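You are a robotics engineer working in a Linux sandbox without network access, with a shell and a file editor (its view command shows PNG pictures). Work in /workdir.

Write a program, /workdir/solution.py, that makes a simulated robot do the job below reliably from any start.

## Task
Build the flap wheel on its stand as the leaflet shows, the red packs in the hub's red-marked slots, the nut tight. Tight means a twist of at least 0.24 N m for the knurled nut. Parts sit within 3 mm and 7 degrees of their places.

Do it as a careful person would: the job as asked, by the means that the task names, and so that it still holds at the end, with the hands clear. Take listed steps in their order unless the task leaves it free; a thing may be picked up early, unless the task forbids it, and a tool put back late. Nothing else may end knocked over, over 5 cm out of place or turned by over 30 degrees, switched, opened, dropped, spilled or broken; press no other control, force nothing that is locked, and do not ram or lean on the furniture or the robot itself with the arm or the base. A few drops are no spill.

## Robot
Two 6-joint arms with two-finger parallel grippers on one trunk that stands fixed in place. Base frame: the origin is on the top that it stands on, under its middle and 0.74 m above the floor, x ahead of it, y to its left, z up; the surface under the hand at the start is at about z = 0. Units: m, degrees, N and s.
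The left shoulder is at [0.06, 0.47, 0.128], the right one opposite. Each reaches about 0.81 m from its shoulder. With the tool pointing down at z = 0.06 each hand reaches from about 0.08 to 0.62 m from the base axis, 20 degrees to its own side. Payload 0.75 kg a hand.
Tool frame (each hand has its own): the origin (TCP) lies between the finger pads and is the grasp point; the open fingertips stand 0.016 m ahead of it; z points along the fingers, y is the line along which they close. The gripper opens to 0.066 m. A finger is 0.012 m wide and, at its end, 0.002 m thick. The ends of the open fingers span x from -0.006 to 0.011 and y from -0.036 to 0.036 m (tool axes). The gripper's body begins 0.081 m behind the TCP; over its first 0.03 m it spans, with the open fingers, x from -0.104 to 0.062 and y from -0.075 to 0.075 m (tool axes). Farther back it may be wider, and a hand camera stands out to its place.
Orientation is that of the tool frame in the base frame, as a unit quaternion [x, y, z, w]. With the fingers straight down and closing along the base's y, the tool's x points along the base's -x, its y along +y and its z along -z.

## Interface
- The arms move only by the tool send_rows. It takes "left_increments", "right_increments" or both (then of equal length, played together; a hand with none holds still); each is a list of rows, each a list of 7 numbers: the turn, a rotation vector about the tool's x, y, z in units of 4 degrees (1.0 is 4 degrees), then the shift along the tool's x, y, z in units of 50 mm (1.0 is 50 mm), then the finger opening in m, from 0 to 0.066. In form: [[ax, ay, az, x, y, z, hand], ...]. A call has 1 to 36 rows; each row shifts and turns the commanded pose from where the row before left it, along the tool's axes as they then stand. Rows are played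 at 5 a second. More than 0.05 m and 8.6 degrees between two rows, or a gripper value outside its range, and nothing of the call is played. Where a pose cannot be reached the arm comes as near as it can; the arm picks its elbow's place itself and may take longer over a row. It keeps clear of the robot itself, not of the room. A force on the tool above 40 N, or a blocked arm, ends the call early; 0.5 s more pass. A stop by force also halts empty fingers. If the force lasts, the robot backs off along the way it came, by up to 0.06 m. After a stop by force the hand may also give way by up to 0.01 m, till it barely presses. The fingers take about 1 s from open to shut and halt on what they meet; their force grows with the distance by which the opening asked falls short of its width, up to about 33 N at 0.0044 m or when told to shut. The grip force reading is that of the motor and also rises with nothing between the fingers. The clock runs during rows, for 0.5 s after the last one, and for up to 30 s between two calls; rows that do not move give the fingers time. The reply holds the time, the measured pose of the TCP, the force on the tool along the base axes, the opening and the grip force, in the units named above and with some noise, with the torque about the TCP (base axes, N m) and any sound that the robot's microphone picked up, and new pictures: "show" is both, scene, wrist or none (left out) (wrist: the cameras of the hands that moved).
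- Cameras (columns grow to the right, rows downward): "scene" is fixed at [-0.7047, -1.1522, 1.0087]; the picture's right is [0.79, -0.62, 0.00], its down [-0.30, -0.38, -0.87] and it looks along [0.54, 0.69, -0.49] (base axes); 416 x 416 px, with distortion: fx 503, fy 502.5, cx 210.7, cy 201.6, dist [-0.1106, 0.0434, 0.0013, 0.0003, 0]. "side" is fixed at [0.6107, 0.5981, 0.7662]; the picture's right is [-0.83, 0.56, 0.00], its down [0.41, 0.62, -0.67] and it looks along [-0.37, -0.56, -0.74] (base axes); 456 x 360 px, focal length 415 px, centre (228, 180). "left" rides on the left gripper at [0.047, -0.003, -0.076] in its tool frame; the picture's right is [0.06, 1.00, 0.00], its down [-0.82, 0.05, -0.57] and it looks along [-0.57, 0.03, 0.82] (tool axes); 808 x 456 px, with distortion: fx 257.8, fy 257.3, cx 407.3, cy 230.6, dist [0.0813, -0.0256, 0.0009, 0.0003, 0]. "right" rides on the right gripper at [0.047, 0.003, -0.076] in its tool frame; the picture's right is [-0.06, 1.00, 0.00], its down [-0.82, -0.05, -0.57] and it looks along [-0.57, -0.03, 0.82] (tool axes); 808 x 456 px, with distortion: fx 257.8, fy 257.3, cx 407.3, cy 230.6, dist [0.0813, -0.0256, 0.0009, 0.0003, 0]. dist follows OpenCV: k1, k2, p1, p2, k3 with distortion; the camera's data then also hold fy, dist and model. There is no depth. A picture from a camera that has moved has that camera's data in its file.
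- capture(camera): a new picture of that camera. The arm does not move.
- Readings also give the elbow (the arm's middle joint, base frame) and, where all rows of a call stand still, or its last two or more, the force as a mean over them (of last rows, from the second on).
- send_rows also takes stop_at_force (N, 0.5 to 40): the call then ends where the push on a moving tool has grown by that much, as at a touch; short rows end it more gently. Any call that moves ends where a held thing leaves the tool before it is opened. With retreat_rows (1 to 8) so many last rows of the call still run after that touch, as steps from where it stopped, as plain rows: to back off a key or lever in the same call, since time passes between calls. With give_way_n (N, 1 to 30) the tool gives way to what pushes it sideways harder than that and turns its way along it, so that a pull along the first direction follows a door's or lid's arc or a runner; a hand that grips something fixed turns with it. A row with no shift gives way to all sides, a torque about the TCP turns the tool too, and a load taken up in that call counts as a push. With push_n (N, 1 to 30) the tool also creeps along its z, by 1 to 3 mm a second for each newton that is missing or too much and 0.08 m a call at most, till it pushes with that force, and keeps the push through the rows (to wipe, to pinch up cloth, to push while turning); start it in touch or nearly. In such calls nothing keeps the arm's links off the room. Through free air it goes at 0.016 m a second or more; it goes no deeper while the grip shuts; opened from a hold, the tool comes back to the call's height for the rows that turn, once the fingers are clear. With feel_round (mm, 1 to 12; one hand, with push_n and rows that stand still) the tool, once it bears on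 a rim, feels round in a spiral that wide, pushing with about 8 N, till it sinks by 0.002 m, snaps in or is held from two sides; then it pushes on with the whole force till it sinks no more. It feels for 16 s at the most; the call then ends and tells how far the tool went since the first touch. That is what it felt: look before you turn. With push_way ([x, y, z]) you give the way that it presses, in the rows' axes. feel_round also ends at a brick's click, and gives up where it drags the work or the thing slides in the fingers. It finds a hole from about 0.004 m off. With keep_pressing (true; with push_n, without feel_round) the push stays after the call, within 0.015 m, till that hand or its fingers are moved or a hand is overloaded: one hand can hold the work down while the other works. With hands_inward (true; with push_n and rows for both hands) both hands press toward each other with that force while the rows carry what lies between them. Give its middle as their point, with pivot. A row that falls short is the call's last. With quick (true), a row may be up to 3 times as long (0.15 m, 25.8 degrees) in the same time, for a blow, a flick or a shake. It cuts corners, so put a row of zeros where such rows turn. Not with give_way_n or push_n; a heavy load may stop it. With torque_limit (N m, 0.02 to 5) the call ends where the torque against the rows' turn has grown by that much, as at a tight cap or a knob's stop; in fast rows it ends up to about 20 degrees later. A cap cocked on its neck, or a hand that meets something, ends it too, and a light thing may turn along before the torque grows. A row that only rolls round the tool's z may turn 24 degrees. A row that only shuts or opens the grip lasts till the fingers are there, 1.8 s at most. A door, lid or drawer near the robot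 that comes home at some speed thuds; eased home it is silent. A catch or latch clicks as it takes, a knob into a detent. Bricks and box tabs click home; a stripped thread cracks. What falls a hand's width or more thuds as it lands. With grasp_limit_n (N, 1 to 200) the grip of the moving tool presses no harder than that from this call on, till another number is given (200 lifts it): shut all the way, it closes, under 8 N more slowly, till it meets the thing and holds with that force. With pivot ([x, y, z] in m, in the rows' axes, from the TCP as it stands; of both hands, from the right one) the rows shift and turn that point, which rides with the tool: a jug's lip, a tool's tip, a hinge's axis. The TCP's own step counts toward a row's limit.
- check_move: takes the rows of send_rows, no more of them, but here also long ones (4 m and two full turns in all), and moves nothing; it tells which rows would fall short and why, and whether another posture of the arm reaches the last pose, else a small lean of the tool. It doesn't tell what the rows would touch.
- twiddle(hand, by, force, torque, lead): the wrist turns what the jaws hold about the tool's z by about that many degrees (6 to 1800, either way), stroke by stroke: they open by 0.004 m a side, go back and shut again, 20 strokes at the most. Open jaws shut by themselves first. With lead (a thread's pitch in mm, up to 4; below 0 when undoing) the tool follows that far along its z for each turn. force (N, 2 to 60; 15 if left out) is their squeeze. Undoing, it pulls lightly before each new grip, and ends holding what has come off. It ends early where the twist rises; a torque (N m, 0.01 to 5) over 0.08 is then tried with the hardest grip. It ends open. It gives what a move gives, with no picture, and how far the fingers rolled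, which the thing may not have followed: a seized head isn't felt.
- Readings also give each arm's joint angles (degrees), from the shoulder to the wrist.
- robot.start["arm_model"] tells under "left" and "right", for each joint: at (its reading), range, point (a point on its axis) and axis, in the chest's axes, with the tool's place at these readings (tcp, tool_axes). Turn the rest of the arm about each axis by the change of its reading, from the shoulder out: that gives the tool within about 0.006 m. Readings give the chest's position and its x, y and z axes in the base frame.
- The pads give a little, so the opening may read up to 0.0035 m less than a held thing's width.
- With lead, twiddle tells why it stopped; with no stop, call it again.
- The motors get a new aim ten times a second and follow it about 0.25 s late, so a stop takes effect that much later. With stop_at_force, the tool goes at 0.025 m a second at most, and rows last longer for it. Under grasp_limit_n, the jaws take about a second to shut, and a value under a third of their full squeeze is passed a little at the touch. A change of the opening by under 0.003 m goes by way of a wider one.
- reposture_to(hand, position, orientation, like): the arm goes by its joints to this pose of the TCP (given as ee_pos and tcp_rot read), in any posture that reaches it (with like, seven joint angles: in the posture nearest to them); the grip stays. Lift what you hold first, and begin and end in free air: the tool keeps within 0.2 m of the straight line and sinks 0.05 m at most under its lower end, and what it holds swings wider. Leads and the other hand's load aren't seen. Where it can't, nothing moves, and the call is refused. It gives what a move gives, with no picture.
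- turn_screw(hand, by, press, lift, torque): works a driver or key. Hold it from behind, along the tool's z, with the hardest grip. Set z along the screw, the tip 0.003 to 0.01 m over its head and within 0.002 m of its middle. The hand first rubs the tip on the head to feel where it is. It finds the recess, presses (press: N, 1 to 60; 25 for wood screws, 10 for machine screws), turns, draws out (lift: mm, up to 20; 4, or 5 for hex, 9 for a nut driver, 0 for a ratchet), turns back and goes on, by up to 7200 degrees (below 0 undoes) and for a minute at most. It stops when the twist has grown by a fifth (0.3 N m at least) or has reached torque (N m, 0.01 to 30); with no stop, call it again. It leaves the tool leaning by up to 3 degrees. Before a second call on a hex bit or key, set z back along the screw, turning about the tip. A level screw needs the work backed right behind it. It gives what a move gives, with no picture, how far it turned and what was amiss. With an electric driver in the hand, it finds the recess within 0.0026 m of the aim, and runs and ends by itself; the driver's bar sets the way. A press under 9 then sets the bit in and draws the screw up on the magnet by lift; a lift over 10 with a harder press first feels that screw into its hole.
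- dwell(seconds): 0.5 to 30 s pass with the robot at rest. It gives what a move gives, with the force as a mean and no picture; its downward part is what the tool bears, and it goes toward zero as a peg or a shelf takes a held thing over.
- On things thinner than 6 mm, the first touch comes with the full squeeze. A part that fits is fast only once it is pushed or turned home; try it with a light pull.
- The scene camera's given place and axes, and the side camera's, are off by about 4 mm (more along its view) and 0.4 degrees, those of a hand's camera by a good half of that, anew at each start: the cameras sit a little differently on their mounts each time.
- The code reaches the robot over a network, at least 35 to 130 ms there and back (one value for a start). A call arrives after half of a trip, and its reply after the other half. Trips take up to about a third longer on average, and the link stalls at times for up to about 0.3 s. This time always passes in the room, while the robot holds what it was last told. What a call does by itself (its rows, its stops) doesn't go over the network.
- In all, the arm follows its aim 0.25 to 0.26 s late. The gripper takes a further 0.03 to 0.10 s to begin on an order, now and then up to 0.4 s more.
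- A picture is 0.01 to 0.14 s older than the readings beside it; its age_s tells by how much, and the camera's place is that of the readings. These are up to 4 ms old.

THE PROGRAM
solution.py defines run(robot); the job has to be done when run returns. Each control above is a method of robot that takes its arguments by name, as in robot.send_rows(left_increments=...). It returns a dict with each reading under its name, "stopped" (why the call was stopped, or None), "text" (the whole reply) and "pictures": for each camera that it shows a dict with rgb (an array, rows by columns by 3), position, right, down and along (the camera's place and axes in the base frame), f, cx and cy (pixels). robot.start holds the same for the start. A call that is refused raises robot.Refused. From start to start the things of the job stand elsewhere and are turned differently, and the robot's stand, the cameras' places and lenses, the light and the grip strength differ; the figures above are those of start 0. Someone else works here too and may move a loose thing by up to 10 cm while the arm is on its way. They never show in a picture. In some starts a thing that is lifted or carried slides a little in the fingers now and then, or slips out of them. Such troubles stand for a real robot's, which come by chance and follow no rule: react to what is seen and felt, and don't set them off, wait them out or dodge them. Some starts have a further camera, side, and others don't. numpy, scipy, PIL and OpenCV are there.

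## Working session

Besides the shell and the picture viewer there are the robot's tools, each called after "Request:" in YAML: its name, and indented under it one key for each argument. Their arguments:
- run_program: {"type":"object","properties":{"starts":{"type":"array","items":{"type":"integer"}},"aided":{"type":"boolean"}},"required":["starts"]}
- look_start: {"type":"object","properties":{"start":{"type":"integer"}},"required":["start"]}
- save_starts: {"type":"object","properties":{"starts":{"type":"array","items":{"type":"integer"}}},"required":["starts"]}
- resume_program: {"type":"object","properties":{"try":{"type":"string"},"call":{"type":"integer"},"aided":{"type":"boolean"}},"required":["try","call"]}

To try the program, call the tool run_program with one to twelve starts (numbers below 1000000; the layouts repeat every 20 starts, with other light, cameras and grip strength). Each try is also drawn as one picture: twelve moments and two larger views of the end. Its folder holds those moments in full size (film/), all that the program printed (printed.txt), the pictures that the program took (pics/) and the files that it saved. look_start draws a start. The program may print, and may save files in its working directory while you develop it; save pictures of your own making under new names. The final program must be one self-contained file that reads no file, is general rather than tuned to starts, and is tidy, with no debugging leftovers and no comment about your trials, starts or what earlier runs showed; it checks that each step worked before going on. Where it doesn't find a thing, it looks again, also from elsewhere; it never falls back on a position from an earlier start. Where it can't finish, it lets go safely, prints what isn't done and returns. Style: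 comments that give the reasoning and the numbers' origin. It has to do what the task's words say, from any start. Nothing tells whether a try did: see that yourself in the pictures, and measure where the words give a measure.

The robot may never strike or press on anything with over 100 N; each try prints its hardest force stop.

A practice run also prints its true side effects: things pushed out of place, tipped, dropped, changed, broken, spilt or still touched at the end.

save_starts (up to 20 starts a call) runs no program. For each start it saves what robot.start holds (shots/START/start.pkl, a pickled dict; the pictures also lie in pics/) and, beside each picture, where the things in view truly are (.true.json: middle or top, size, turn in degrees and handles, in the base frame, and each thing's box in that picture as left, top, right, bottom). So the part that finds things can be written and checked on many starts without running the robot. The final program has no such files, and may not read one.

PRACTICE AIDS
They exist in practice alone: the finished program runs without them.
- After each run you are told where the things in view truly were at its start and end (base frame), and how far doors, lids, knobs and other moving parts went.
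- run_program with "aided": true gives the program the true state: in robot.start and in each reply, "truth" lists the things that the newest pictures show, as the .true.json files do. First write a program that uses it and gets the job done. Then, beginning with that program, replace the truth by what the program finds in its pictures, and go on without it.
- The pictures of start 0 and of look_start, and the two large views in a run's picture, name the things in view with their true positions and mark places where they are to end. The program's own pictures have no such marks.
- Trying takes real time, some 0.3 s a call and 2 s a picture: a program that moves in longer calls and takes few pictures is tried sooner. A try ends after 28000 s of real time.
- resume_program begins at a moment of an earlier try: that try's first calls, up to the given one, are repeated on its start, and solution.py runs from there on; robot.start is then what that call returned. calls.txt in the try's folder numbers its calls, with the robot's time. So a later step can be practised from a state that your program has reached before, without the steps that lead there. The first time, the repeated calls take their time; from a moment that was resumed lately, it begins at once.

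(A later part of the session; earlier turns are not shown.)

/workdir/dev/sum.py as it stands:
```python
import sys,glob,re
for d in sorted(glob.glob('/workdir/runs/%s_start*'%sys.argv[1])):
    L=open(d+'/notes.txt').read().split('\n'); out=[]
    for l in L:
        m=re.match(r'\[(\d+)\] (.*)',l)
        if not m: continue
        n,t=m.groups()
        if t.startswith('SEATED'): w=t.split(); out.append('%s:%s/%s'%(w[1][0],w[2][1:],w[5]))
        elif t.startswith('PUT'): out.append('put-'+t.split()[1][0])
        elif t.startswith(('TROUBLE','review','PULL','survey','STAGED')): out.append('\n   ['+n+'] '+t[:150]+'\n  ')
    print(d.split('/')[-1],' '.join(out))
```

```bash
cd /workdir && tail -12 dev/harness.py | cut -c1-200; tail -22 runs/026_start14/solution.py | cut -c1-160; python dev/sum.py 027; grep -h "review found" runs/027*/notes.txt
```

```text
    def thing(p):
        if p is None: return None
        sh=None
        if p[2]: sh=Shape(1); sh.__dict__.update(p[2])
        return Thing(p[0],p[1],sh)
    J.stand=thing(st['stand'])
    for k in ('loose','built','fixtures','lost'): setattr(J,k,[thing(p) for p in st.get(k,[])])
    J.arms=[]
    for d in st['arms']:
        a=Arm.__new__(Arm); a.__dict__.update(d); a.robot=robot; c=Chain.__new__(Chain); c.__dict__.update(d['chain']); a.chain=c; a.held=thing(d['held']); J.arms.append(a)
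    if robot is not None: robot.n=st['n']
    return J
        if p[2]: sh=Shape(1); sh.__dict__.update(p[2])
        return Thing(p[0],p[1],sh)
    J.stand=thing(st['stand'])
    for k in ('loose','built','fixtures','lost'): setattr(J,k,[thing(p) for p in st.get(k,[])])
    J.arms=[]
    for d in st['arms']:
        a=Arm.__new__(Arm); a.__dict__.update(d); a.robot=robot; c=Chain.__new__(Chain); c.__dict__.update(d['chain']); a.chain=c; a.held=thing(d['held']); J.ar
    if robot is not None: robot.n=st['n']
    return J
T0=time.time()
def a_step(J,r,b,kind):
    save(J,kind); note('done',kind,'%.0f'%(time.time()-T0))
wrapm(Job,'step',a_step)
wrapm(Job,'survey',lambda J,r,b:(save(J,'survey'),note('survey',len(J.loose),'%.0f'%(time.time()-T0))))
wrapm(Job,'recover',None,lambda J:save(J,'trouble'))
wrapm(Job,'pull',lambda J,r,b,arm:note('PULL',r,arm.reply[arm.hand+'_ft_torque']))
def run(robot):
    SPY[0]=robot=Spy(robot)
    try: Job(robot).work()
    except Exception: traceback.print_exc()
    import resource
    print('time %.0f cpu %.0f rss %d'%(time.time()-T0,time.process_time(),resource.getrusage(0).ru_maxrss/1000))
027_start11 f:1.18/0.3 put-h h:1.16/0.6 r:0.82/0.4 
   [95] STAGED red row 5 way 353 z 47 r 237
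   
   [95] TROUBLE the red has slipped out of the fingers
   
   [100] review lost [] [('red', array([26.21, 7.30, 7.30]), 0)]
   
   [100] review found red [26.21 7.30 7.30] yaw 87 lean 0 r 25 TRUE (array([24.50, 4.60, 5.50]), 2)
   
   [101] TROUBLE the red is not where it was
   r:0.18/2.9 r:0.16/14.9 r:0.34/0.0 r:0.19/6.0 r:0.18/2.9 r:0.25/3.9 r:0.17/-3.4 r:0.17/3.9 r:0.35/33.2 
   [105] review lost [] [('red', array([32.81, 36.65, 0.00]), 0)]
   
   [105] review found red [32.81 36.65 0.00] yaw 68 lean 0 r 287 TRUE (array([32.50, 35.30, 2.80]), 90)
   
   [106] TROUBLE the red is not where it was
   
   [133] review lost ['red'] []
   
   [140] STAGED red row 17 way 373 z 46 r 54
   
   [140] TROUBLE the red has slipped out of the fingers
   r:0.14/6.0 r:0.24/7.9 r:0.15/-1.4 r:0.19/26.6 r:0.13/2.8 r:0.80/39.3 r:0.25/22.3 r:0.18/39.4 r:0.00/0.0 
   [166] review lost [] [('fallen red', array([36.86, 6.67, 0.00]), 0)]
   
   [166] review found fallen red [36.86 6.67 0.00] yaw 103 lean 0 r 125 TRUE (array([36.70, 6.40, 0.60]), 90)
   put-f 
   [173] STAGED fallen red row 23 way 369 z 43 r 264
   
   [173] TROUBLE the fallen red has slipped out of the fingers
   
   [200] review lost ['fallen red'] []
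   
   [201] TROUBLE the red is not where it was
   put-r 
   [233] STAGED red row 12 way 439 z 46 r 230
   
   [233] TROUBLE the red has slipped out of the fingers
   
   [262] review lost ['fallen red', 'red', 'red'] []
   r:0.22/2.1 r:0.21/3.4 r:0.20/23.6 r:0.16/4.2 r:0.16/13.3 r:0.23/5.3 r:0.17/2.8 r:0.24/3.3 r:0.28/3.4 
   [265] review lost ['fallen red', 'red', 'red'] []
   
   [268] review lost ['fallen red', 'red', 'red'] []
   
   [289] review lost ['fallen red', 'red', 'red'] []
   
   [289] TROUBLE the red is nowhere to be seen
  
027_start14 f:1.16/0.8 h:1.03/1.8 
   [64] STAGED red row 4 way 3 z 77 r 51
   
   [66] TROUBLE the red does not go on
   put-r 
   [79] STAGED red row 19 way 553 z 44 r 86
   
   [79] TROUBLE the red has slipped out of the fingers
   
   [85] review lost [] [('fallen red', array([40.72, 10.32, 0.00]), 0)]
   
   [85] review found fallen red [40.72 10.32 0.00] yaw 13 lean 0 r 157 TRUE (array([40.10, 10.40, 0.60]), 90)
   put-f 
   [103] STAGED red row 13 way 554 z 45 r 201
   
   [103] TROUBLE the red has slipped out of the fingers
   
   [131] review lost [] [('red', array([44.30, 17.53, 0.00]), 0)]
   
   [131] review found red [44.30 17.53 0.00] yaw 103 lean 0 r 235 TRUE (array([43.70, 17.60, 1.80]), 0)
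   r:0.78/-0.4 r:0.90/0.6 
   [171] STAGED red row 4 way 284 z 46 r 213
   
   [171] TROUBLE the red has slipped out of the fingers
   
   [179] review lost [] [('fallen red', array([41.41, 18.77, 0.00]), 0)]
   
   [179] review found fallen red [41.41 18.77 0.00] yaw 11 lean 0 r 229 TRUE (array([40.80, 18.90, 0.60]), 90)
   put-f put-f r:0.97/0.9 
   [225] TROUBLE the red is not where it was
   
   [231] review lost [] [('fallen red', array([28.64, 8.32, 0.48]), 8)]
   
   [231] review found fallen red [28.64 8.32 0.48] yaw 65 lean 8 r 96 TRUE (array([27.60, 8.70, 1.10]), 90)
   put-f r:0.92/0.8 g:0.83/0.2 g:0.75/0.6 g:0.79/1.5 g:0.80/0.4 c:0.98/0.7 s:1.08/1.2 n:0.84/7.7 n:0.89/2.3
[100] review found red [26.21 7.30 7.30] yaw 87 lean 0 r 25 TRUE (array([24.50, 4.60, 5.50]), 2)
[105] review found red [32.81 36.65 0.00] yaw 68 lean 0 r 287 TRUE (array([32.50, 35.30, 2.80]), 90)
[166] review found fallen red [36.86 6.67 0.00] yaw 103 lean 0 r 125 TRUE (array([36.70, 6.40, 0.60]), 90)
[85] review found fallen red [40.72 10.32 0.00] yaw 13 lean 0 r 157 TRUE (array([40.10, 10.40, 0.60]), 90)
[131] review found red [44.30 17.53 0.00] yaw 103 lean 0 r 235 TRUE (array([43.70, 17.60, 1.80]), 0)
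[179] review found fallen red [41.41 18.77 0.00] yaw 11 lean 0 r 229 TRUE (array([40.80, 18.90, 0.60]), 90)
[231] review found fallen red [28.64 8.32 0.48] yaw 65 lean 8 r 96 TRUE (array([27.60, 8.70, 1.10]), 90)
```

View /workdir/runs/027_start11/film.png

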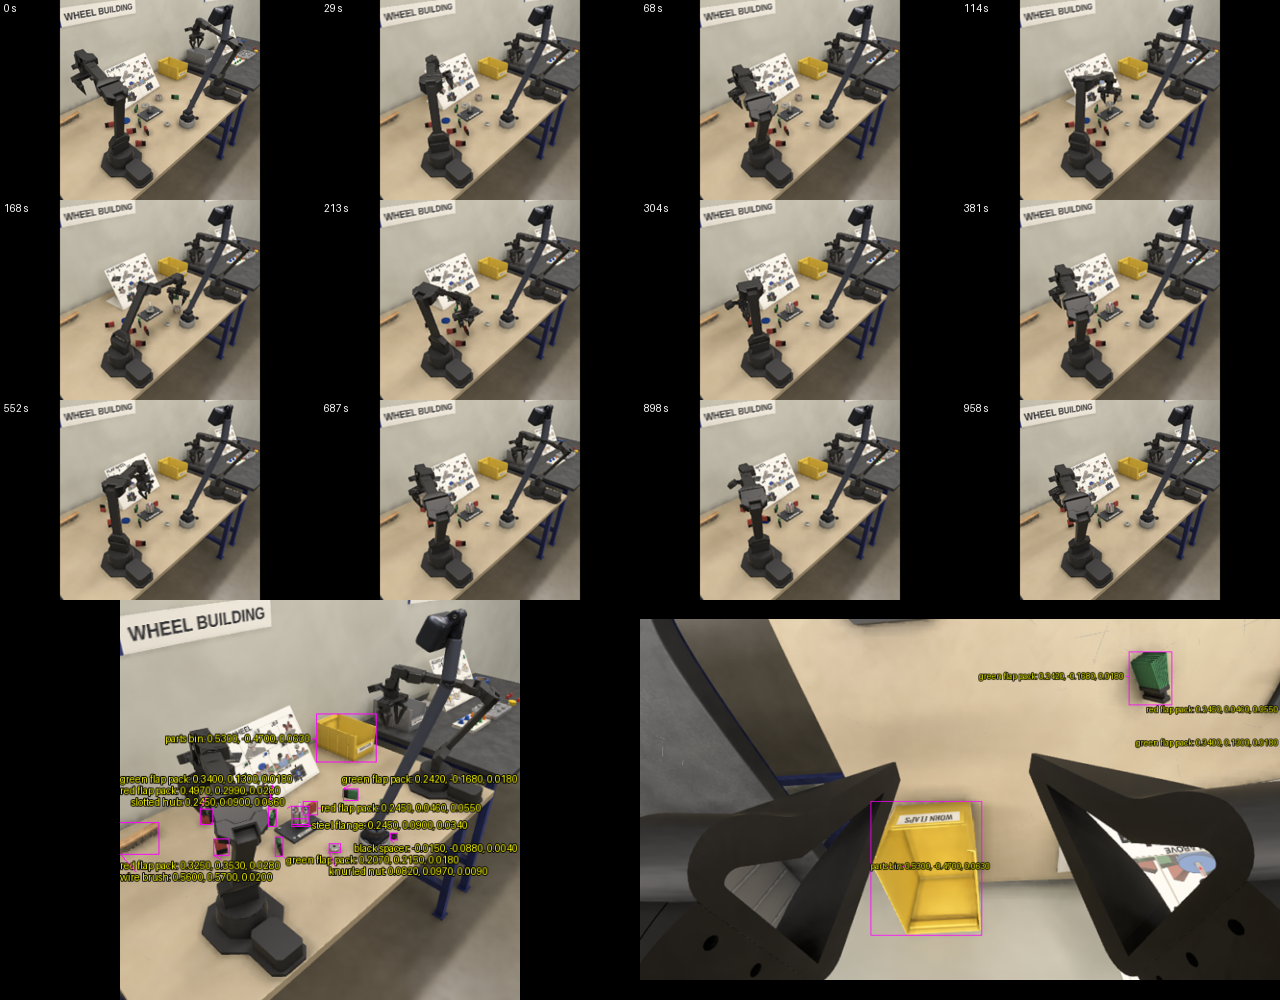

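```bash
cd /workdir && sed -n '/^\[17[1-9]\]/,/^\[232\]/p' runs/027_start14/notes.txt | grep -v "settle\|gauge\|part at" | cut -c1-130; ls runs/027_start14/ov | sed -n '/^01[789]/p;/^02[0-4]/p' | tr '\n' ' '
```

```text
[171] STAGED red row 4 way 284 z 46 r 213
[171] TROUBLE the red has slipped out of the fingers
[172] jaws 12.0 -> 12.0 0.0
[179] review lost [] [('fallen red', array([41.41, 18.77, 0.00]), 0)]
[179] review found fallen red [41.41 18.77 0.00] yaw 11 lean 0 r 229 TRUE (array([40.80, 18.90, 0.60]), 90)
[179] PICK left fallen red [41.41 18.77] pitch 0
[180] measure fallen red q0.69 [-0.02 -0.01 0.03 -0.51 0.41 0.83]
[186] jaws 0.0 -> 34.1 21.4
[187] held q0.60 194 [-0.02 -0.09 -0.02 0.01 0.06 0.07] w 34.1
[187] PUT fallen red [13.50 19.50]
[188] held q0.63 196 [-0.03 -0.09 0.05 -0.11 0.01 0.06] w 34.1
[191] jaws 42.1 -> 40.6 0.0
[192] measure fallen red q0.68 [-0.03 0.00 0.06 -0.17 -0.01 0.75]
[192] PICK left fallen red [13.60 19.46] pitch 36
[193] measure fallen red q0.73 [-0.02 -0.03 0.18 -0.29 0.38 0.78]
[196] jaws 0.0 -> 55.7 22.0
[197] held q0.68 232 [0.01 0.20 -0.25 0.69 -0.10 1.04] w 55.7
[197] PUT fallen red [13.25 2.49]
[198] held q0.62 236 [0.02 0.13 -0.48 -0.16 0.23 0.61] w 55.7
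[201] jaws 63.7 -> 63.8 0.0
[202] measure red q0.73 [0.04 0.11 0.16 -0.22 -0.14 0.12]
[202] PICK right red [13.46 2.93] pitch 4
[204] measure red q0.72 [-0.03 -0.06 -0.29 -0.00 1.16 1.06]
[212] jaws 0.0 -> 12.3 22.7
[213] held q0.68 204 [0.02 -0.33 2.16 0.15 0.56 -0.07] w 12.3
[214] held q0.72 202 [0.16 -0.08 0.03 0.13 -0.08 -0.88] w 12.3
[220] held q0.64 183 [0.23 0.06 -0.02 0.10 -0.06 -0.43] w 12.2
[222] jaws 20.2 -> 20.1 0.0
[223] SEATED red q0.97 103 height 0.9 [-0.17 0.27 -0.10 0.04 0.02 0.89]
[223] PICK left red [39.05 9.99] pitch 12
[225] measure red NONE
[225] TROUBLE the red is not where it was
[231] review lost [] [('fallen red', array([28.64, 8.32, 0.48]), 8)]
[231] review found fallen red [28.64 8.32 0.48] yaw 65 lean 8 r 96 TRUE (array([27.60, 8.70, 1.10]), 90)
[231] PICK left fallen red [28.64 8.32] pitch 36
[232] measure fallen red q0.62 [-0.02 -0.00 -0.31 0.53 4.65 1.55]
0180_measure_fallen red.jpg 0187_held.jpg 0188_held.jpg 0192_measure_fallen red.jpg 0193_measure_fallen red.jpg 0197_held.jpg 0198_held.jpg 0202_measure_red.jpg 0204_measure_red.jpg 0213_held.jpg 0214_gauge.jpg 0214_held.jpg 0220_gauge.jpg 0220_held.jpg 0223_gauge.jpg 0223_height.jpg 0232_measure_fallen red.jpg 0236_held.jpg 0237_held.jpg 0241_measure_red.jpg 0243_measure_red.jpg 0248_held.jpg 0249_gauge.jpg 0249_held.jpg 
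```

```bash
cd /workdir && ls src dev && wc -l src/*.py dev/harness.py dev/run*.py && cat src/a_geom.py src/b_shape.py src/c_view.py src/d_fit.py
```

```text
dev:
an1.pkl
an1.py
an10.py
an2.py
an3.py
an4.py
an5.py
an6.py
an7.py
an8.py
an9.py
base.py
bund.py
bund2.py
cal0.pkl
cal1.pkl
cal2.pkl
cal3.pkl
cal4.pkl
cal5.pkl
cal6.pkl
cal7.pkl
cal8.pkl
cal9.pkl
dims.pkl
dims_a.pkl
ed.py
fing.py
fing2.py
full.py
harness.py
kin0.py
lib.py
mont.py
plot.py
pv.py
reg.py
reg0.pkl
replay.py
run1.py
run2.py
run3.py
run4.py
run5.py
run_survey.py
servo_run.py
shapes0.py
sum.py
survey_run.py
sv.py
t1.py
t10.py
t11.py
t12.py
t13.py
t14.py
t15.py
t16.py
t17.py
t18.py
t19.py
t2.py
t20.py
t21.py
t22.py
t23.py
t24.py
t25.py
t26.py
t27.py
t27b.py
t28.py
t29.py
t3.py
t30.py
t31.py
t4.py
t5.py
t6.py
t7.py
t8.py
t9.py

src:
a_geom.py
b_shape.py
c_view.py
d_fit.py
e_arm.py
f_parts.py
g_room.py
h_see.py
i_plan.py
j_job.py
k_do.py
    90 src/a_geom.py
    99 src/b_shape.py
   171 src/c_view.py
    96 src/d_fit.py
   238 src/e_arm.py
   122 src/f_parts.py
    98 src/g_room.py
   280 src/h_see.py
   123 src/i_plan.py
   300 src/j_job.py
   295 src/k_do.py
    79 dev/harness.py
    13 dev/run1.py
    19 dev/run2.py
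    23 dev/run3.py
     8 dev/run4.py
    32 dev/run5.py
     6 dev/run_survey.py
  2092 total
from copy import copy
from functools import cached_property

import cv2
import numpy as np
from scipy.optimize import least_squares
from scipy.spatial.transform import Rotation

MM = 1e-3
DEG = np.pi / 180
HANDS = ("left", "right")
UP = np.array([0.0, 0.0, 1.0])


# ---------------------------------------------------------------- poses (4 x 4 matrices)

def pose(rot=None, pos=(0, 0, 0)):
    T = np.eye(4)
    if rot is not None:
        T[:3, :3] = rot
    T[:3, 3] = pos
    return T


def inv(T):
    return pose(T[:3, :3].T, -T[:3, :3].T @ T[:3, 3])


def turn(vec):
    return cv2.Rodrigues(np.array(vec, float))[0]


def turn_vec(R):
    return Rotation.from_matrix(R[:3, :3]).as_rotvec()


def shift(x, y, z):
    return pose(None, (x, y, z))


def spin(angle):
    return pose(turn((0, 0, angle)))


def nudge(v):
    """A small motion from six numbers: rotation vector, then shift."""
    return pose(turn(v[:3]), v[3:6])


def gap(A, B):
    """The six numbers that take A to B, in A's own axes."""
    D = inv(A) @ B
    return np.r_[turn_vec(D), D[:3, 3]]


def apply(T, P):
    return np.asarray(P, float) @ T[:3, :3].T + T[:3, 3]


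def unit(v):
    v = np.asarray(v, float)
    return v / np.maximum(np.linalg.norm(v, axis=-1, keepdims=True), 1e-12)


def wrap(angle, period=2 * np.pi):
    return (angle + period / 2) % period - period / 2


def heading(T):
    return np.arctan2(T[1, 0], T[0, 0])


def level(T, z=0.0):
    """The upright pose at height z with the same place and heading."""
    return shift(T[0, 3], T[1, 3], z) @ spin(heading(T))


def raised(T, height):
    return shift(0, 0, height) @ T


def apart(A, B):
    return np.linalg.norm(A[:2, 3] - B[:2, 3])


def lean(T):
    """Angle between a frame's z axis and the vertical."""
    return np.arccos(np.clip(T[2, 2], -1, 1))


# ---------------------------------------------------------------- edge models

ANY, DARK, LIGHT, RED, BLUE, GREEN, YELLOW, GREY, TABLE, GLARE = range(10)
# What lies on an edge's inner side, as a direction in RGB in which the colour must step.
CUES = np.array([[0, 0, 0], [-1, -1, -1], [1, 1, 1], [1.4, -1.1, -0.3], [-1.1, -0.3, 1.4], [-1.3, 1.3, 0]]) / 1.8


class Shape:
    """Points along a thing's edges, and the convex solids with which it hides what lies behind."""

    def __init__(self, spacing):
        self.spacing = spacing
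        self.rows = []
        self.solids = []
        self.bore = 0.0  # radius of a hole along the z axis

    def edge(self, a, b, face, other, inward, cue=ANY, smooth=False, density=1):
        """An edge shows if one of its two faces does; a smooth one only as an outline."""
        a, b = np.asarray(a, float), np.asarray(b, float)
        n = max(1, int(np.linalg.norm(b - a) / self.spacing * density + 0.37))
        for t in (np.arange(n) + 0.5) / n:
            self.rows.append(np.r_[a + t * (b - a), unit(b - a), face, other, inward, cue, smooth])

    def outline(self, points, z, cue=ANY, closed=True):
        """A figure on a level face; it runs anticlockwise round the side that the cue describes."""
        points = np.asarray(points, float)
        for a, b in list(zip(points, np.roll(points, -1, 0)))[:None if closed else -1]:
            inward = np.cross(UP, np.r_[unit(b - a), 0])
            self.edge(np.r_[a, z], np.r_[b, z], UP, UP, inward, cue)

    def solid(self, points, z0, z1):
        points = np.asarray(points, float)
        along = unit(np.roll(points, -1, 0) - points)
        out = np.c_[along[:, 1], -along[:, 0], np.zeros(len(points))]
        self.solids.append((np.vstack([out, UP, -UP]), np.r_[(out[:, :2] * points).sum(1), z1, -z0]))
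        return out

    def prism(self, points, z0, z1, cue=ANY, smooth=False, rims=(True, True), sides=True, skip=(), fine=()):
        """An upright convex prism; the cue holds where an edge is part of its outline. Fine sides get more points."""
        points = np.asarray(points, float)
        out = self.solid(points, z0, z1)
        for i, (a, b) in enumerate(zip(points, np.roll(points, -1, 0))):
            for drawn, z, cap in zip(rims, (z0, z1), (-UP, UP)):
                if drawn and i not in skip:
                    self.edge(np.r_[a, z], np.r_[b, z], cap, out[i], -cap - out[i], cue, False, 1 + (i in fine))
            if sides:
                self.edge(np.r_[a, z0], np.r_[a, z1], out[i - 1], out[i], -out[i - 1] - out[i], cue, smooth)

    def done(self):
        rows = np.array(self.rows)
        self.P, self.along, self.face, self.other, self.inward = (rows[:, i:i + 3] for i in range(0, 15, 3))
        self.cue, self.smooth = rows[:, 15].astype(int), rows[:, 16] > 0
        self.radius = np.linalg.norm(self.P[:, :2], axis=1).max()
        self.height = self.P[:, 2].max()
        return self

    def moved(self, T):
        """The same shape, with its frame at T."""
        new, R = Shape(self.spacing), T[:3, :3]
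        new.rows = np.c_[apply(T, self.P), self.along @ R.T, self.face @ R.T, self.other @ R.T, self.inward @ R.T,
                         self.cue, self.smooth]
        new.solids = [(A @ R.T, b + A @ R.T @ T[:3, 3]) for A, b in self.solids]
        return new.done()

    def distance(self, P):
        """How far the nearest of the points P is from the solids; a little short of the truth at corners."""
        return min((P @ A.T - b).max(1).min() for A, b in self.solids)

    def hides(self, P, eye, margin):
        """Which of the points P are hidden from the eye by the solids, grown by the margin."""
        hidden = np.zeros(len(P), bool)
        for A, b in self.solids:
            height = P @ A.T - (b + margin)
            rate = (eye - P) @ A.T
            rate[np.abs(rate) < 1e-12] = 1e-12
            t = -height / rate
            enter = np.where(rate < 0, t, 0).max(1)
            leave = np.where(rate > 0, t, 1).min(1)
            hidden |= np.maximum(enter, 0) < np.minimum(leave, 1)
        if self.bore:
            t = np.clip((np.array([[0], [self.height]]) - P[:, 2]) / (eye[2] - P[:, 2] + 1e-12), 0, 1)
            hidden &= (np.linalg.norm((P + t[..., None] * (eye - P))[..., :2], axis=2) > self.bore - margin).any(0)
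        return hidden


def ring(radius, n=48, centre=(0, 0), phase=0.0):
    """A regular polygon whose sides' middles lie on the circle."""
    a = phase + (np.arange(n) + 0.5) * 2 * np.pi / n
    return np.c_[np.cos(a), np.sin(a)] * radius / np.cos(np.pi / n) + centre


def box(x0, x1, y0, y1):
    return np.array([[x0, y0], [x1, y0], [x1, y1], [x0, y1]], float)


def turned(points, angle):
    return np.asarray(points) @ turn((0, 0, angle))[:2, :2].T


# ---------------------------------------------------------------- pictures

CLIPPED = 248  # a colour channel tells nothing from here up


def tint(colours):
    """Log ratios red to green and blue to green: they hold in light and shade."""
    logs = np.log(colours + 10)
    return logs[..., ::2] - logs[..., 1:2]


class View:
    """One picture of a hand's camera."""

    def __init__(self, arm, picture):
        self.arm, self.q, self.opening = arm, arm.q, arm.width
        self.rgb = np.ascontiguousarray(picture["rgb"])
        self.soft = cv2.GaussianBlur(self.rgb.astype(np.float32), (0, 0), 0.6)
        self.f = np.array([picture["f"], picture.get("fy", picture["f"])])
        self.c = np.array([picture["cx"], picture["cy"]])
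        self.dist = np.array(picture.get("dist", np.zeros(5)), float)
        self.size = np.array(self.rgb.shape[1::-1])
        self.blocked = np.zeros(self.rgb.shape[:2], bool)
        self.update()

    def update(self):
        """Takes over what is now known of the arm."""
        self.tool = self.arm.tool(self.q)
        self.back = inv(self.tool @ self.arm.mount)  # from the base frame to the camera's
        self.eye = inv(self.back)[:3, 3]

    def without(self, clouds):
        """The same view, less the pixels that these clouds of points cover."""
        mask, view = self.blocked.astype(np.uint8), copy(self)
        for P in (apply(self.back, P) for P in clouds):
            if len(P) and P[:, 2].min() > 0.02:
                cv2.fillConvexPoly(mask, cv2.convexHull(np.rint(self.project(P)).astype(np.int32)), 1)
        view.blocked = mask > 0
        return view

    def pixels(self, P):
        """Where points of the base frame show, and whether they do."""
        P = apply(self.back, P)
        uv = self.project(P)
        return uv, self.free(uv) & (P[..., 2] > 0.02)

    @cached_property
    def paint(self):
        """Each pixel's kind of colour. The limits lie halfway from the table's tint to the things'."""
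        red, blue = (tint(self.soft) - self.arm.table_tint).transpose(2, 0, 1)
        glare = self.arm.dazzled & (self.soft[..., 1] > CLIPPED)
        return np.select([blue > 0.5, red < -0.3, blue < -0.5, glare, red > 0.3, blue > 0.085],
                         [BLUE, GREEN, YELLOW, GLARE, RED, GREY], TABLE).astype(np.uint8)

    def shows(self, P, *paints):
        """For points of the base frame: whether they show in one of these colours, and whether at all."""
        uv, seen = self.pixels(P)
        px = np.clip(np.rint(uv), 0, self.size - 1).astype(int)
        there = self.paint[px[..., 1], px[..., 0]]
        if GREY in paints or TABLE in paints:  # in glare, the two cannot be told apart
            seen &= there != GLARE
        return np.isin(there, paints) & seen, seen

    def project(self, P):
        z = np.maximum(P[..., 2], 1e-3)
        x, y = P[..., 0] / z, P[..., 1] / z
        k1, k2, p1, p2, k3 = self.dist
        r2 = np.minimum(x * x + y * y, 3.2)  # the lens polynomial folds back beyond the picture's corners
        k = 1 + r2 * (k1 + r2 * (k2 + r2 * k3))
        u = x * k + 2 * p1 * x * y + p2 * (r2 + 2 * x * x)
        v = y * k + p1 * (r2 + 2 * y * y) + 2 * p2 * x * y
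        return np.stack([u, v], -1) * self.f + self.c

    def rays(self, uv):
        uv = np.asarray(uv, float)
        ray = np.concatenate([(uv - self.c) / self.f, np.ones(uv.shape[:-1] + (1,))], -1)
        for _ in range(8):
            ray[..., :2] += 0.9 * (uv - self.project(ray)) / self.f
        return ray

    def free(self, uv, border=3):
        """Which pixels lie in the picture and are not covered by the fingers."""
        inside = ((uv > border) & (uv < self.size - 1 - border)).all(-1)
        px = np.clip(np.rint(uv), 0, self.size - 1).astype(int)
        return inside & ~self.blocked[px[..., 1], px[..., 0]]

    def colours(self, uv, image=None):
        uv = np.asarray(uv, np.float32)
        grid = uv.reshape(len(uv), -1, 2)
        got = cv2.remap(self.soft if image is None else image, grid[..., 0], grid[..., 1], cv2.INTER_CUBIC,
                        borderMode=cv2.BORDER_REPLICATE)
        return got.reshape(uv.shape[:-1] + got.shape[2:])


class Edges:
    """The edge points of a shape that a view can see, with the shape at T in the camera's frame."""

    def __init__(self, view, shape, T, others=()):
        eye = inv(T)[:3, 3]
        sight = unit(eye - shape.P)
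        a, b = (shape.face * sight).sum(1), (shape.other * sight).sum(1)
        rim = a * b < 0
        keep = np.where(shape.smooth, rim, np.maximum(a, b) > 0.02)
        keep &= np.abs((shape.along * sight).sum(1)) < 0.995
        Pc = apply(T, shape.P)
        keep &= (Pc[:, 2] > 0.02) & view.free(view.project(Pc))
        index = np.flatnonzero(keep)
        index = index[~shape.hides(shape.P[index], eye, -0.15 * MM)]
        for other, To in others:
            back = inv(To)
            index = index[~other.hides(apply(back, Pc[index]), back[:3, 3], 0.4 * MM)]
        self.view, self.index = view, index
        self.P, self.along, self.inward = shape.P[index], shape.along[index], shape.inward[index]
        flat = (shape.face[index] * shape.other[index]).sum(1) > 0.999
        self.cue = np.where(rim[index] | flat, shape.cue[index], ANY)
        if len(shape.solids) > 1:  # a dark piece need not be darker than another piece behind it
            beside = self.P - 0.5 * MM * unit(self.inward)
            self.cue[(self.cue == DARK) & shape.hides(eye + 3 * (beside - eye), eye, 0)] = ANY

    def __len__(self):
        return len(self.index)

    def layout(self, T):
        """Pixel places, and the unit normals that point to the edges' inner side."""
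        def at(P):
            return self.view.project(apply(T, P))
        uv = at(self.P)
        along = unit(at(self.P + 1e-4 * self.along) - uv)
        normal = np.c_[-along[:, 1], along[:, 0]]
        side = ((at(self.P + 1e-4 * self.inward) - uv) * normal).sum(1)
        return uv, normal * np.where(side < 0, -1, 1)[:, None]

    def profile(self, T, reach):
        """Edge strength along each normal, every half pixel."""
        uv, normal = self.layout(T)
        along = np.c_[normal[:, 1], -normal[:, 0]]
        steps = np.arange(-2 * reach - 2, 2 * reach + 3) / 2
        grid = uv[:, None, None] + steps[None, :, None, None] * normal[:, None, None] \
            + np.array([-1.0, 0, 1.0])[None, None, :, None] * along[:, None, None]
        colour = self.view.colours(grid).mean(2)
        slope = colour[:, 2:] - colour[:, :-2]
        signed = np.einsum("nsc,nc->ns", slope, CUES[self.cue])
        size = np.where(self.cue[:, None] == ANY, np.linalg.norm(slope, axis=2), np.maximum(signed, 0))
        # Steps count relative to the brightness, so that black on black shows as well as grey on white.
        return uv, normal, steps[1:-1], size, 25 + colour[:, 1:-1].mean(2)

    def match(self, T, reach):
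        """Looks along each normal for the likeliest edge; keeps it as a line in the picture."""
        if not len(self):
            self.normal, self.offset, self.weight = np.zeros((0, 2)), np.zeros(0), np.zeros(0)
            return self
        uv, self.normal, steps, size, brightness = self.profile(T, reach)
        peak = (size[:, 1:-1] >= size[:, :-2]) & (size[:, 1:-1] > size[:, 2:])
        contrast = (size / brightness)[:, 1:-1]
        worth = np.where(peak, contrast / (contrast + 0.12) * np.exp(-0.5 * (steps[1:-1] / (0.75 * reach)) ** 2), 0)
        rows, best = np.arange(len(uv)), worth.argmax(1)
        lo, mid, hi = (size[rows, best + k] for k in range(3))
        found = steps[best + 1] + np.clip(0.25 * (lo - hi) / np.minimum(lo - 2 * mid + hi, -1e-9), -0.25, 0.25)
        strength = np.where(worth[rows, best] > 0, contrast[rows, best], 0)
        self.weight = strength ** 2 / (strength ** 2 + 0.07 ** 2)
        self.offset = (uv * self.normal).sum(1) + found
        return self

    def misses(self, T):
        return (self.view.project(apply(T, self.P)) * self.normal).sum(1) - self.offset

    def support(self, T, tolerance=0.7):
        """For each point, how well an edge of the picture bears it out (0 to 1)."""
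        return self.weight * np.exp(-0.5 * (self.misses(T) / tolerance) ** 2)


# ---------------------------------------------------------------- fitting shapes to pictures

def scan(edges, T, shifts, blur=1.5):
    """How well the picture bears out the edges, for each of many shifts in the camera's frame."""
    if len(edges) < 8:
        return np.zeros(len(shifts))
    view = edges.view
    some = np.unique(np.linspace(0, len(edges) - 1, 120).astype(int))
    normal, cue = edges.layout(T)[1][some].astype(np.float32), edges.cue[some]
    uv = view.project((apply(T, edges.P[some])[None] + np.asarray(shifts)[:, None]).astype(np.float32))
    px = np.clip(np.rint(uv), 0, view.size - 1).astype(int)
    low, high = np.maximum(px.min((0, 1)) - 8, 0), px.max((0, 1)) + 9
    soft = cv2.GaussianBlur(view.soft[low[1]:high[1], low[0]:high[0]], (0, 0), blur)
    scale = (blur / 8 / (25 + soft.mean(2)))[..., None]
    du, dv = ((cv2.Sobel(soft, -1, *d) * scale)[px[..., 1] - low[1], px[..., 0] - low[0]] for d in ((1, 0), (0, 1)))
    across, lengthwise = du * normal[:, :1] + dv * normal[:, 1:], du * normal[:, 1:] - dv * normal[:, :1]
    size = np.where(cue == ANY, np.linalg.norm(across, axis=2), (across * CUES[cue]).sum(2))
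    size = np.maximum(size - np.linalg.norm(lengthwise, axis=2), 0)
    return np.where(view.free(uv), size / (size + 0.08), 0.15).mean(1)


def seek(views, shape, T, turns, shifts, blur=1.5, keep=1):
    """The likeliest poses near T: turned about its own axes, shifted along the base's."""
    found = []
    for vec in turns:
        there, score = T @ pose(turn(vec)), 0
        for view in views:
            seen = view.back @ there
            score = score + scan(Edges(view, shape, seen), seen, shifts @ view.back[:3, :3].T, blur)
        found.append((score.max(), shift(*shifts[score.argmax()]) @ there))
    return [there for _, there in sorted(found, key=lambda pair: -pair[0])[:keep]]


def lattice(*axes):
    """All points of a grid; each axis is given as (half width, step), or as None if it stays at 0."""
    counts = [(int(axis[0] / axis[1] + 1e-6), axis[1]) if axis else (0, 0.0) for axis in axes]
    lines = [np.arange(-n, n + 1) * step for n, step in counts]
    return np.stack(np.meshgrid(*lines, indexing="ij"), -1).reshape(-1, len(lines))


class Fit:
    """Least squares of edge points and a prior over some unknowns x.

    scene(x) lists (view, shape, pose in the camera's frame); shapes of one view hide each other.
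    """

    def __init__(self, scene, sigma, reaches=(5, 3, 2, 1.5), x=None, hidden=None):
        sigma = np.asarray(sigma, float)
        x = np.zeros(len(sigma)) if x is None else np.array(x, float)
        self.cov = np.diag(sigma ** 2)
        for reach in reaches:
            items = scene(x)
            blockers = items + (hidden(x) if hidden else [])
            self.edges = [Edges(view, shape, T, [(s, To) for v, s, To in blockers if v is view and To is not T])
                          .match(T, reach) for view, shape, T in items]
            weight = np.concatenate([e.weight for e in self.edges])
            if not len(weight):
                break
            miss = self.misses(scene(x))
            J = np.array([(self.misses(scene(x + d)) - miss) * 100 for d in np.diag(sigma / 100)]).T
            step = np.zeros(len(x))
            for scale in np.array([0.8, 0.5, 0.35, 0.25, 0.25]) * reach:
                # Neighbouring points err together, so each counts as if it were 0.8 px off.
                w = weight / (1 + ((miss + J @ step) / scale) ** 2) ** 2 / 0.8 ** 2
                normal = J.T @ (J * w[:, None]) + np.eye(len(x))
                step = -np.linalg.solve(normal, J.T @ (w * miss) + x / sigma)
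            x = x + step * sigma
            self.cov = np.linalg.inv(normal) * np.outer(sigma, sigma)
        self.x, self.items = x, scene(x)
        self.poses = [T for _, _, T in self.items]
        self.support = [e.support(T) for e, T in zip(self.edges, self.poses)]
        self.quality = [s.sum() / (len(s) + 4) for s in self.support]
        self.overall = sum(s.sum() for s in self.support) / (sum(map(len, self.support)) + 4)

    def misses(self, items):
        return np.concatenate([e.misses(T) for e, (_, _, T) in zip(self.edges, items)])


def best_of(fits):
    return max(fits, key=lambda fit: fit.overall)


def fit_pose(views, shape, T, sigma, others=(), reaches=(4, 3, 2, 1.5)):
    """Fits one shape to some views. The result's T is its pose in the base frame."""
    free = np.flatnonzero(sigma)

    def place(x):
        return T @ nudge(np.bincount(free, x, 6))

    blockers = [(view, thing.shape, view.back @ thing.T) for view in views for thing in others]
    fit = Fit(lambda x: [(view, shape, view.back @ place(x)) for view in views], np.array(sigma)[free], reaches,
              hidden=lambda x: blockers)
    fit.T = place(fit.x)
    return fit
```

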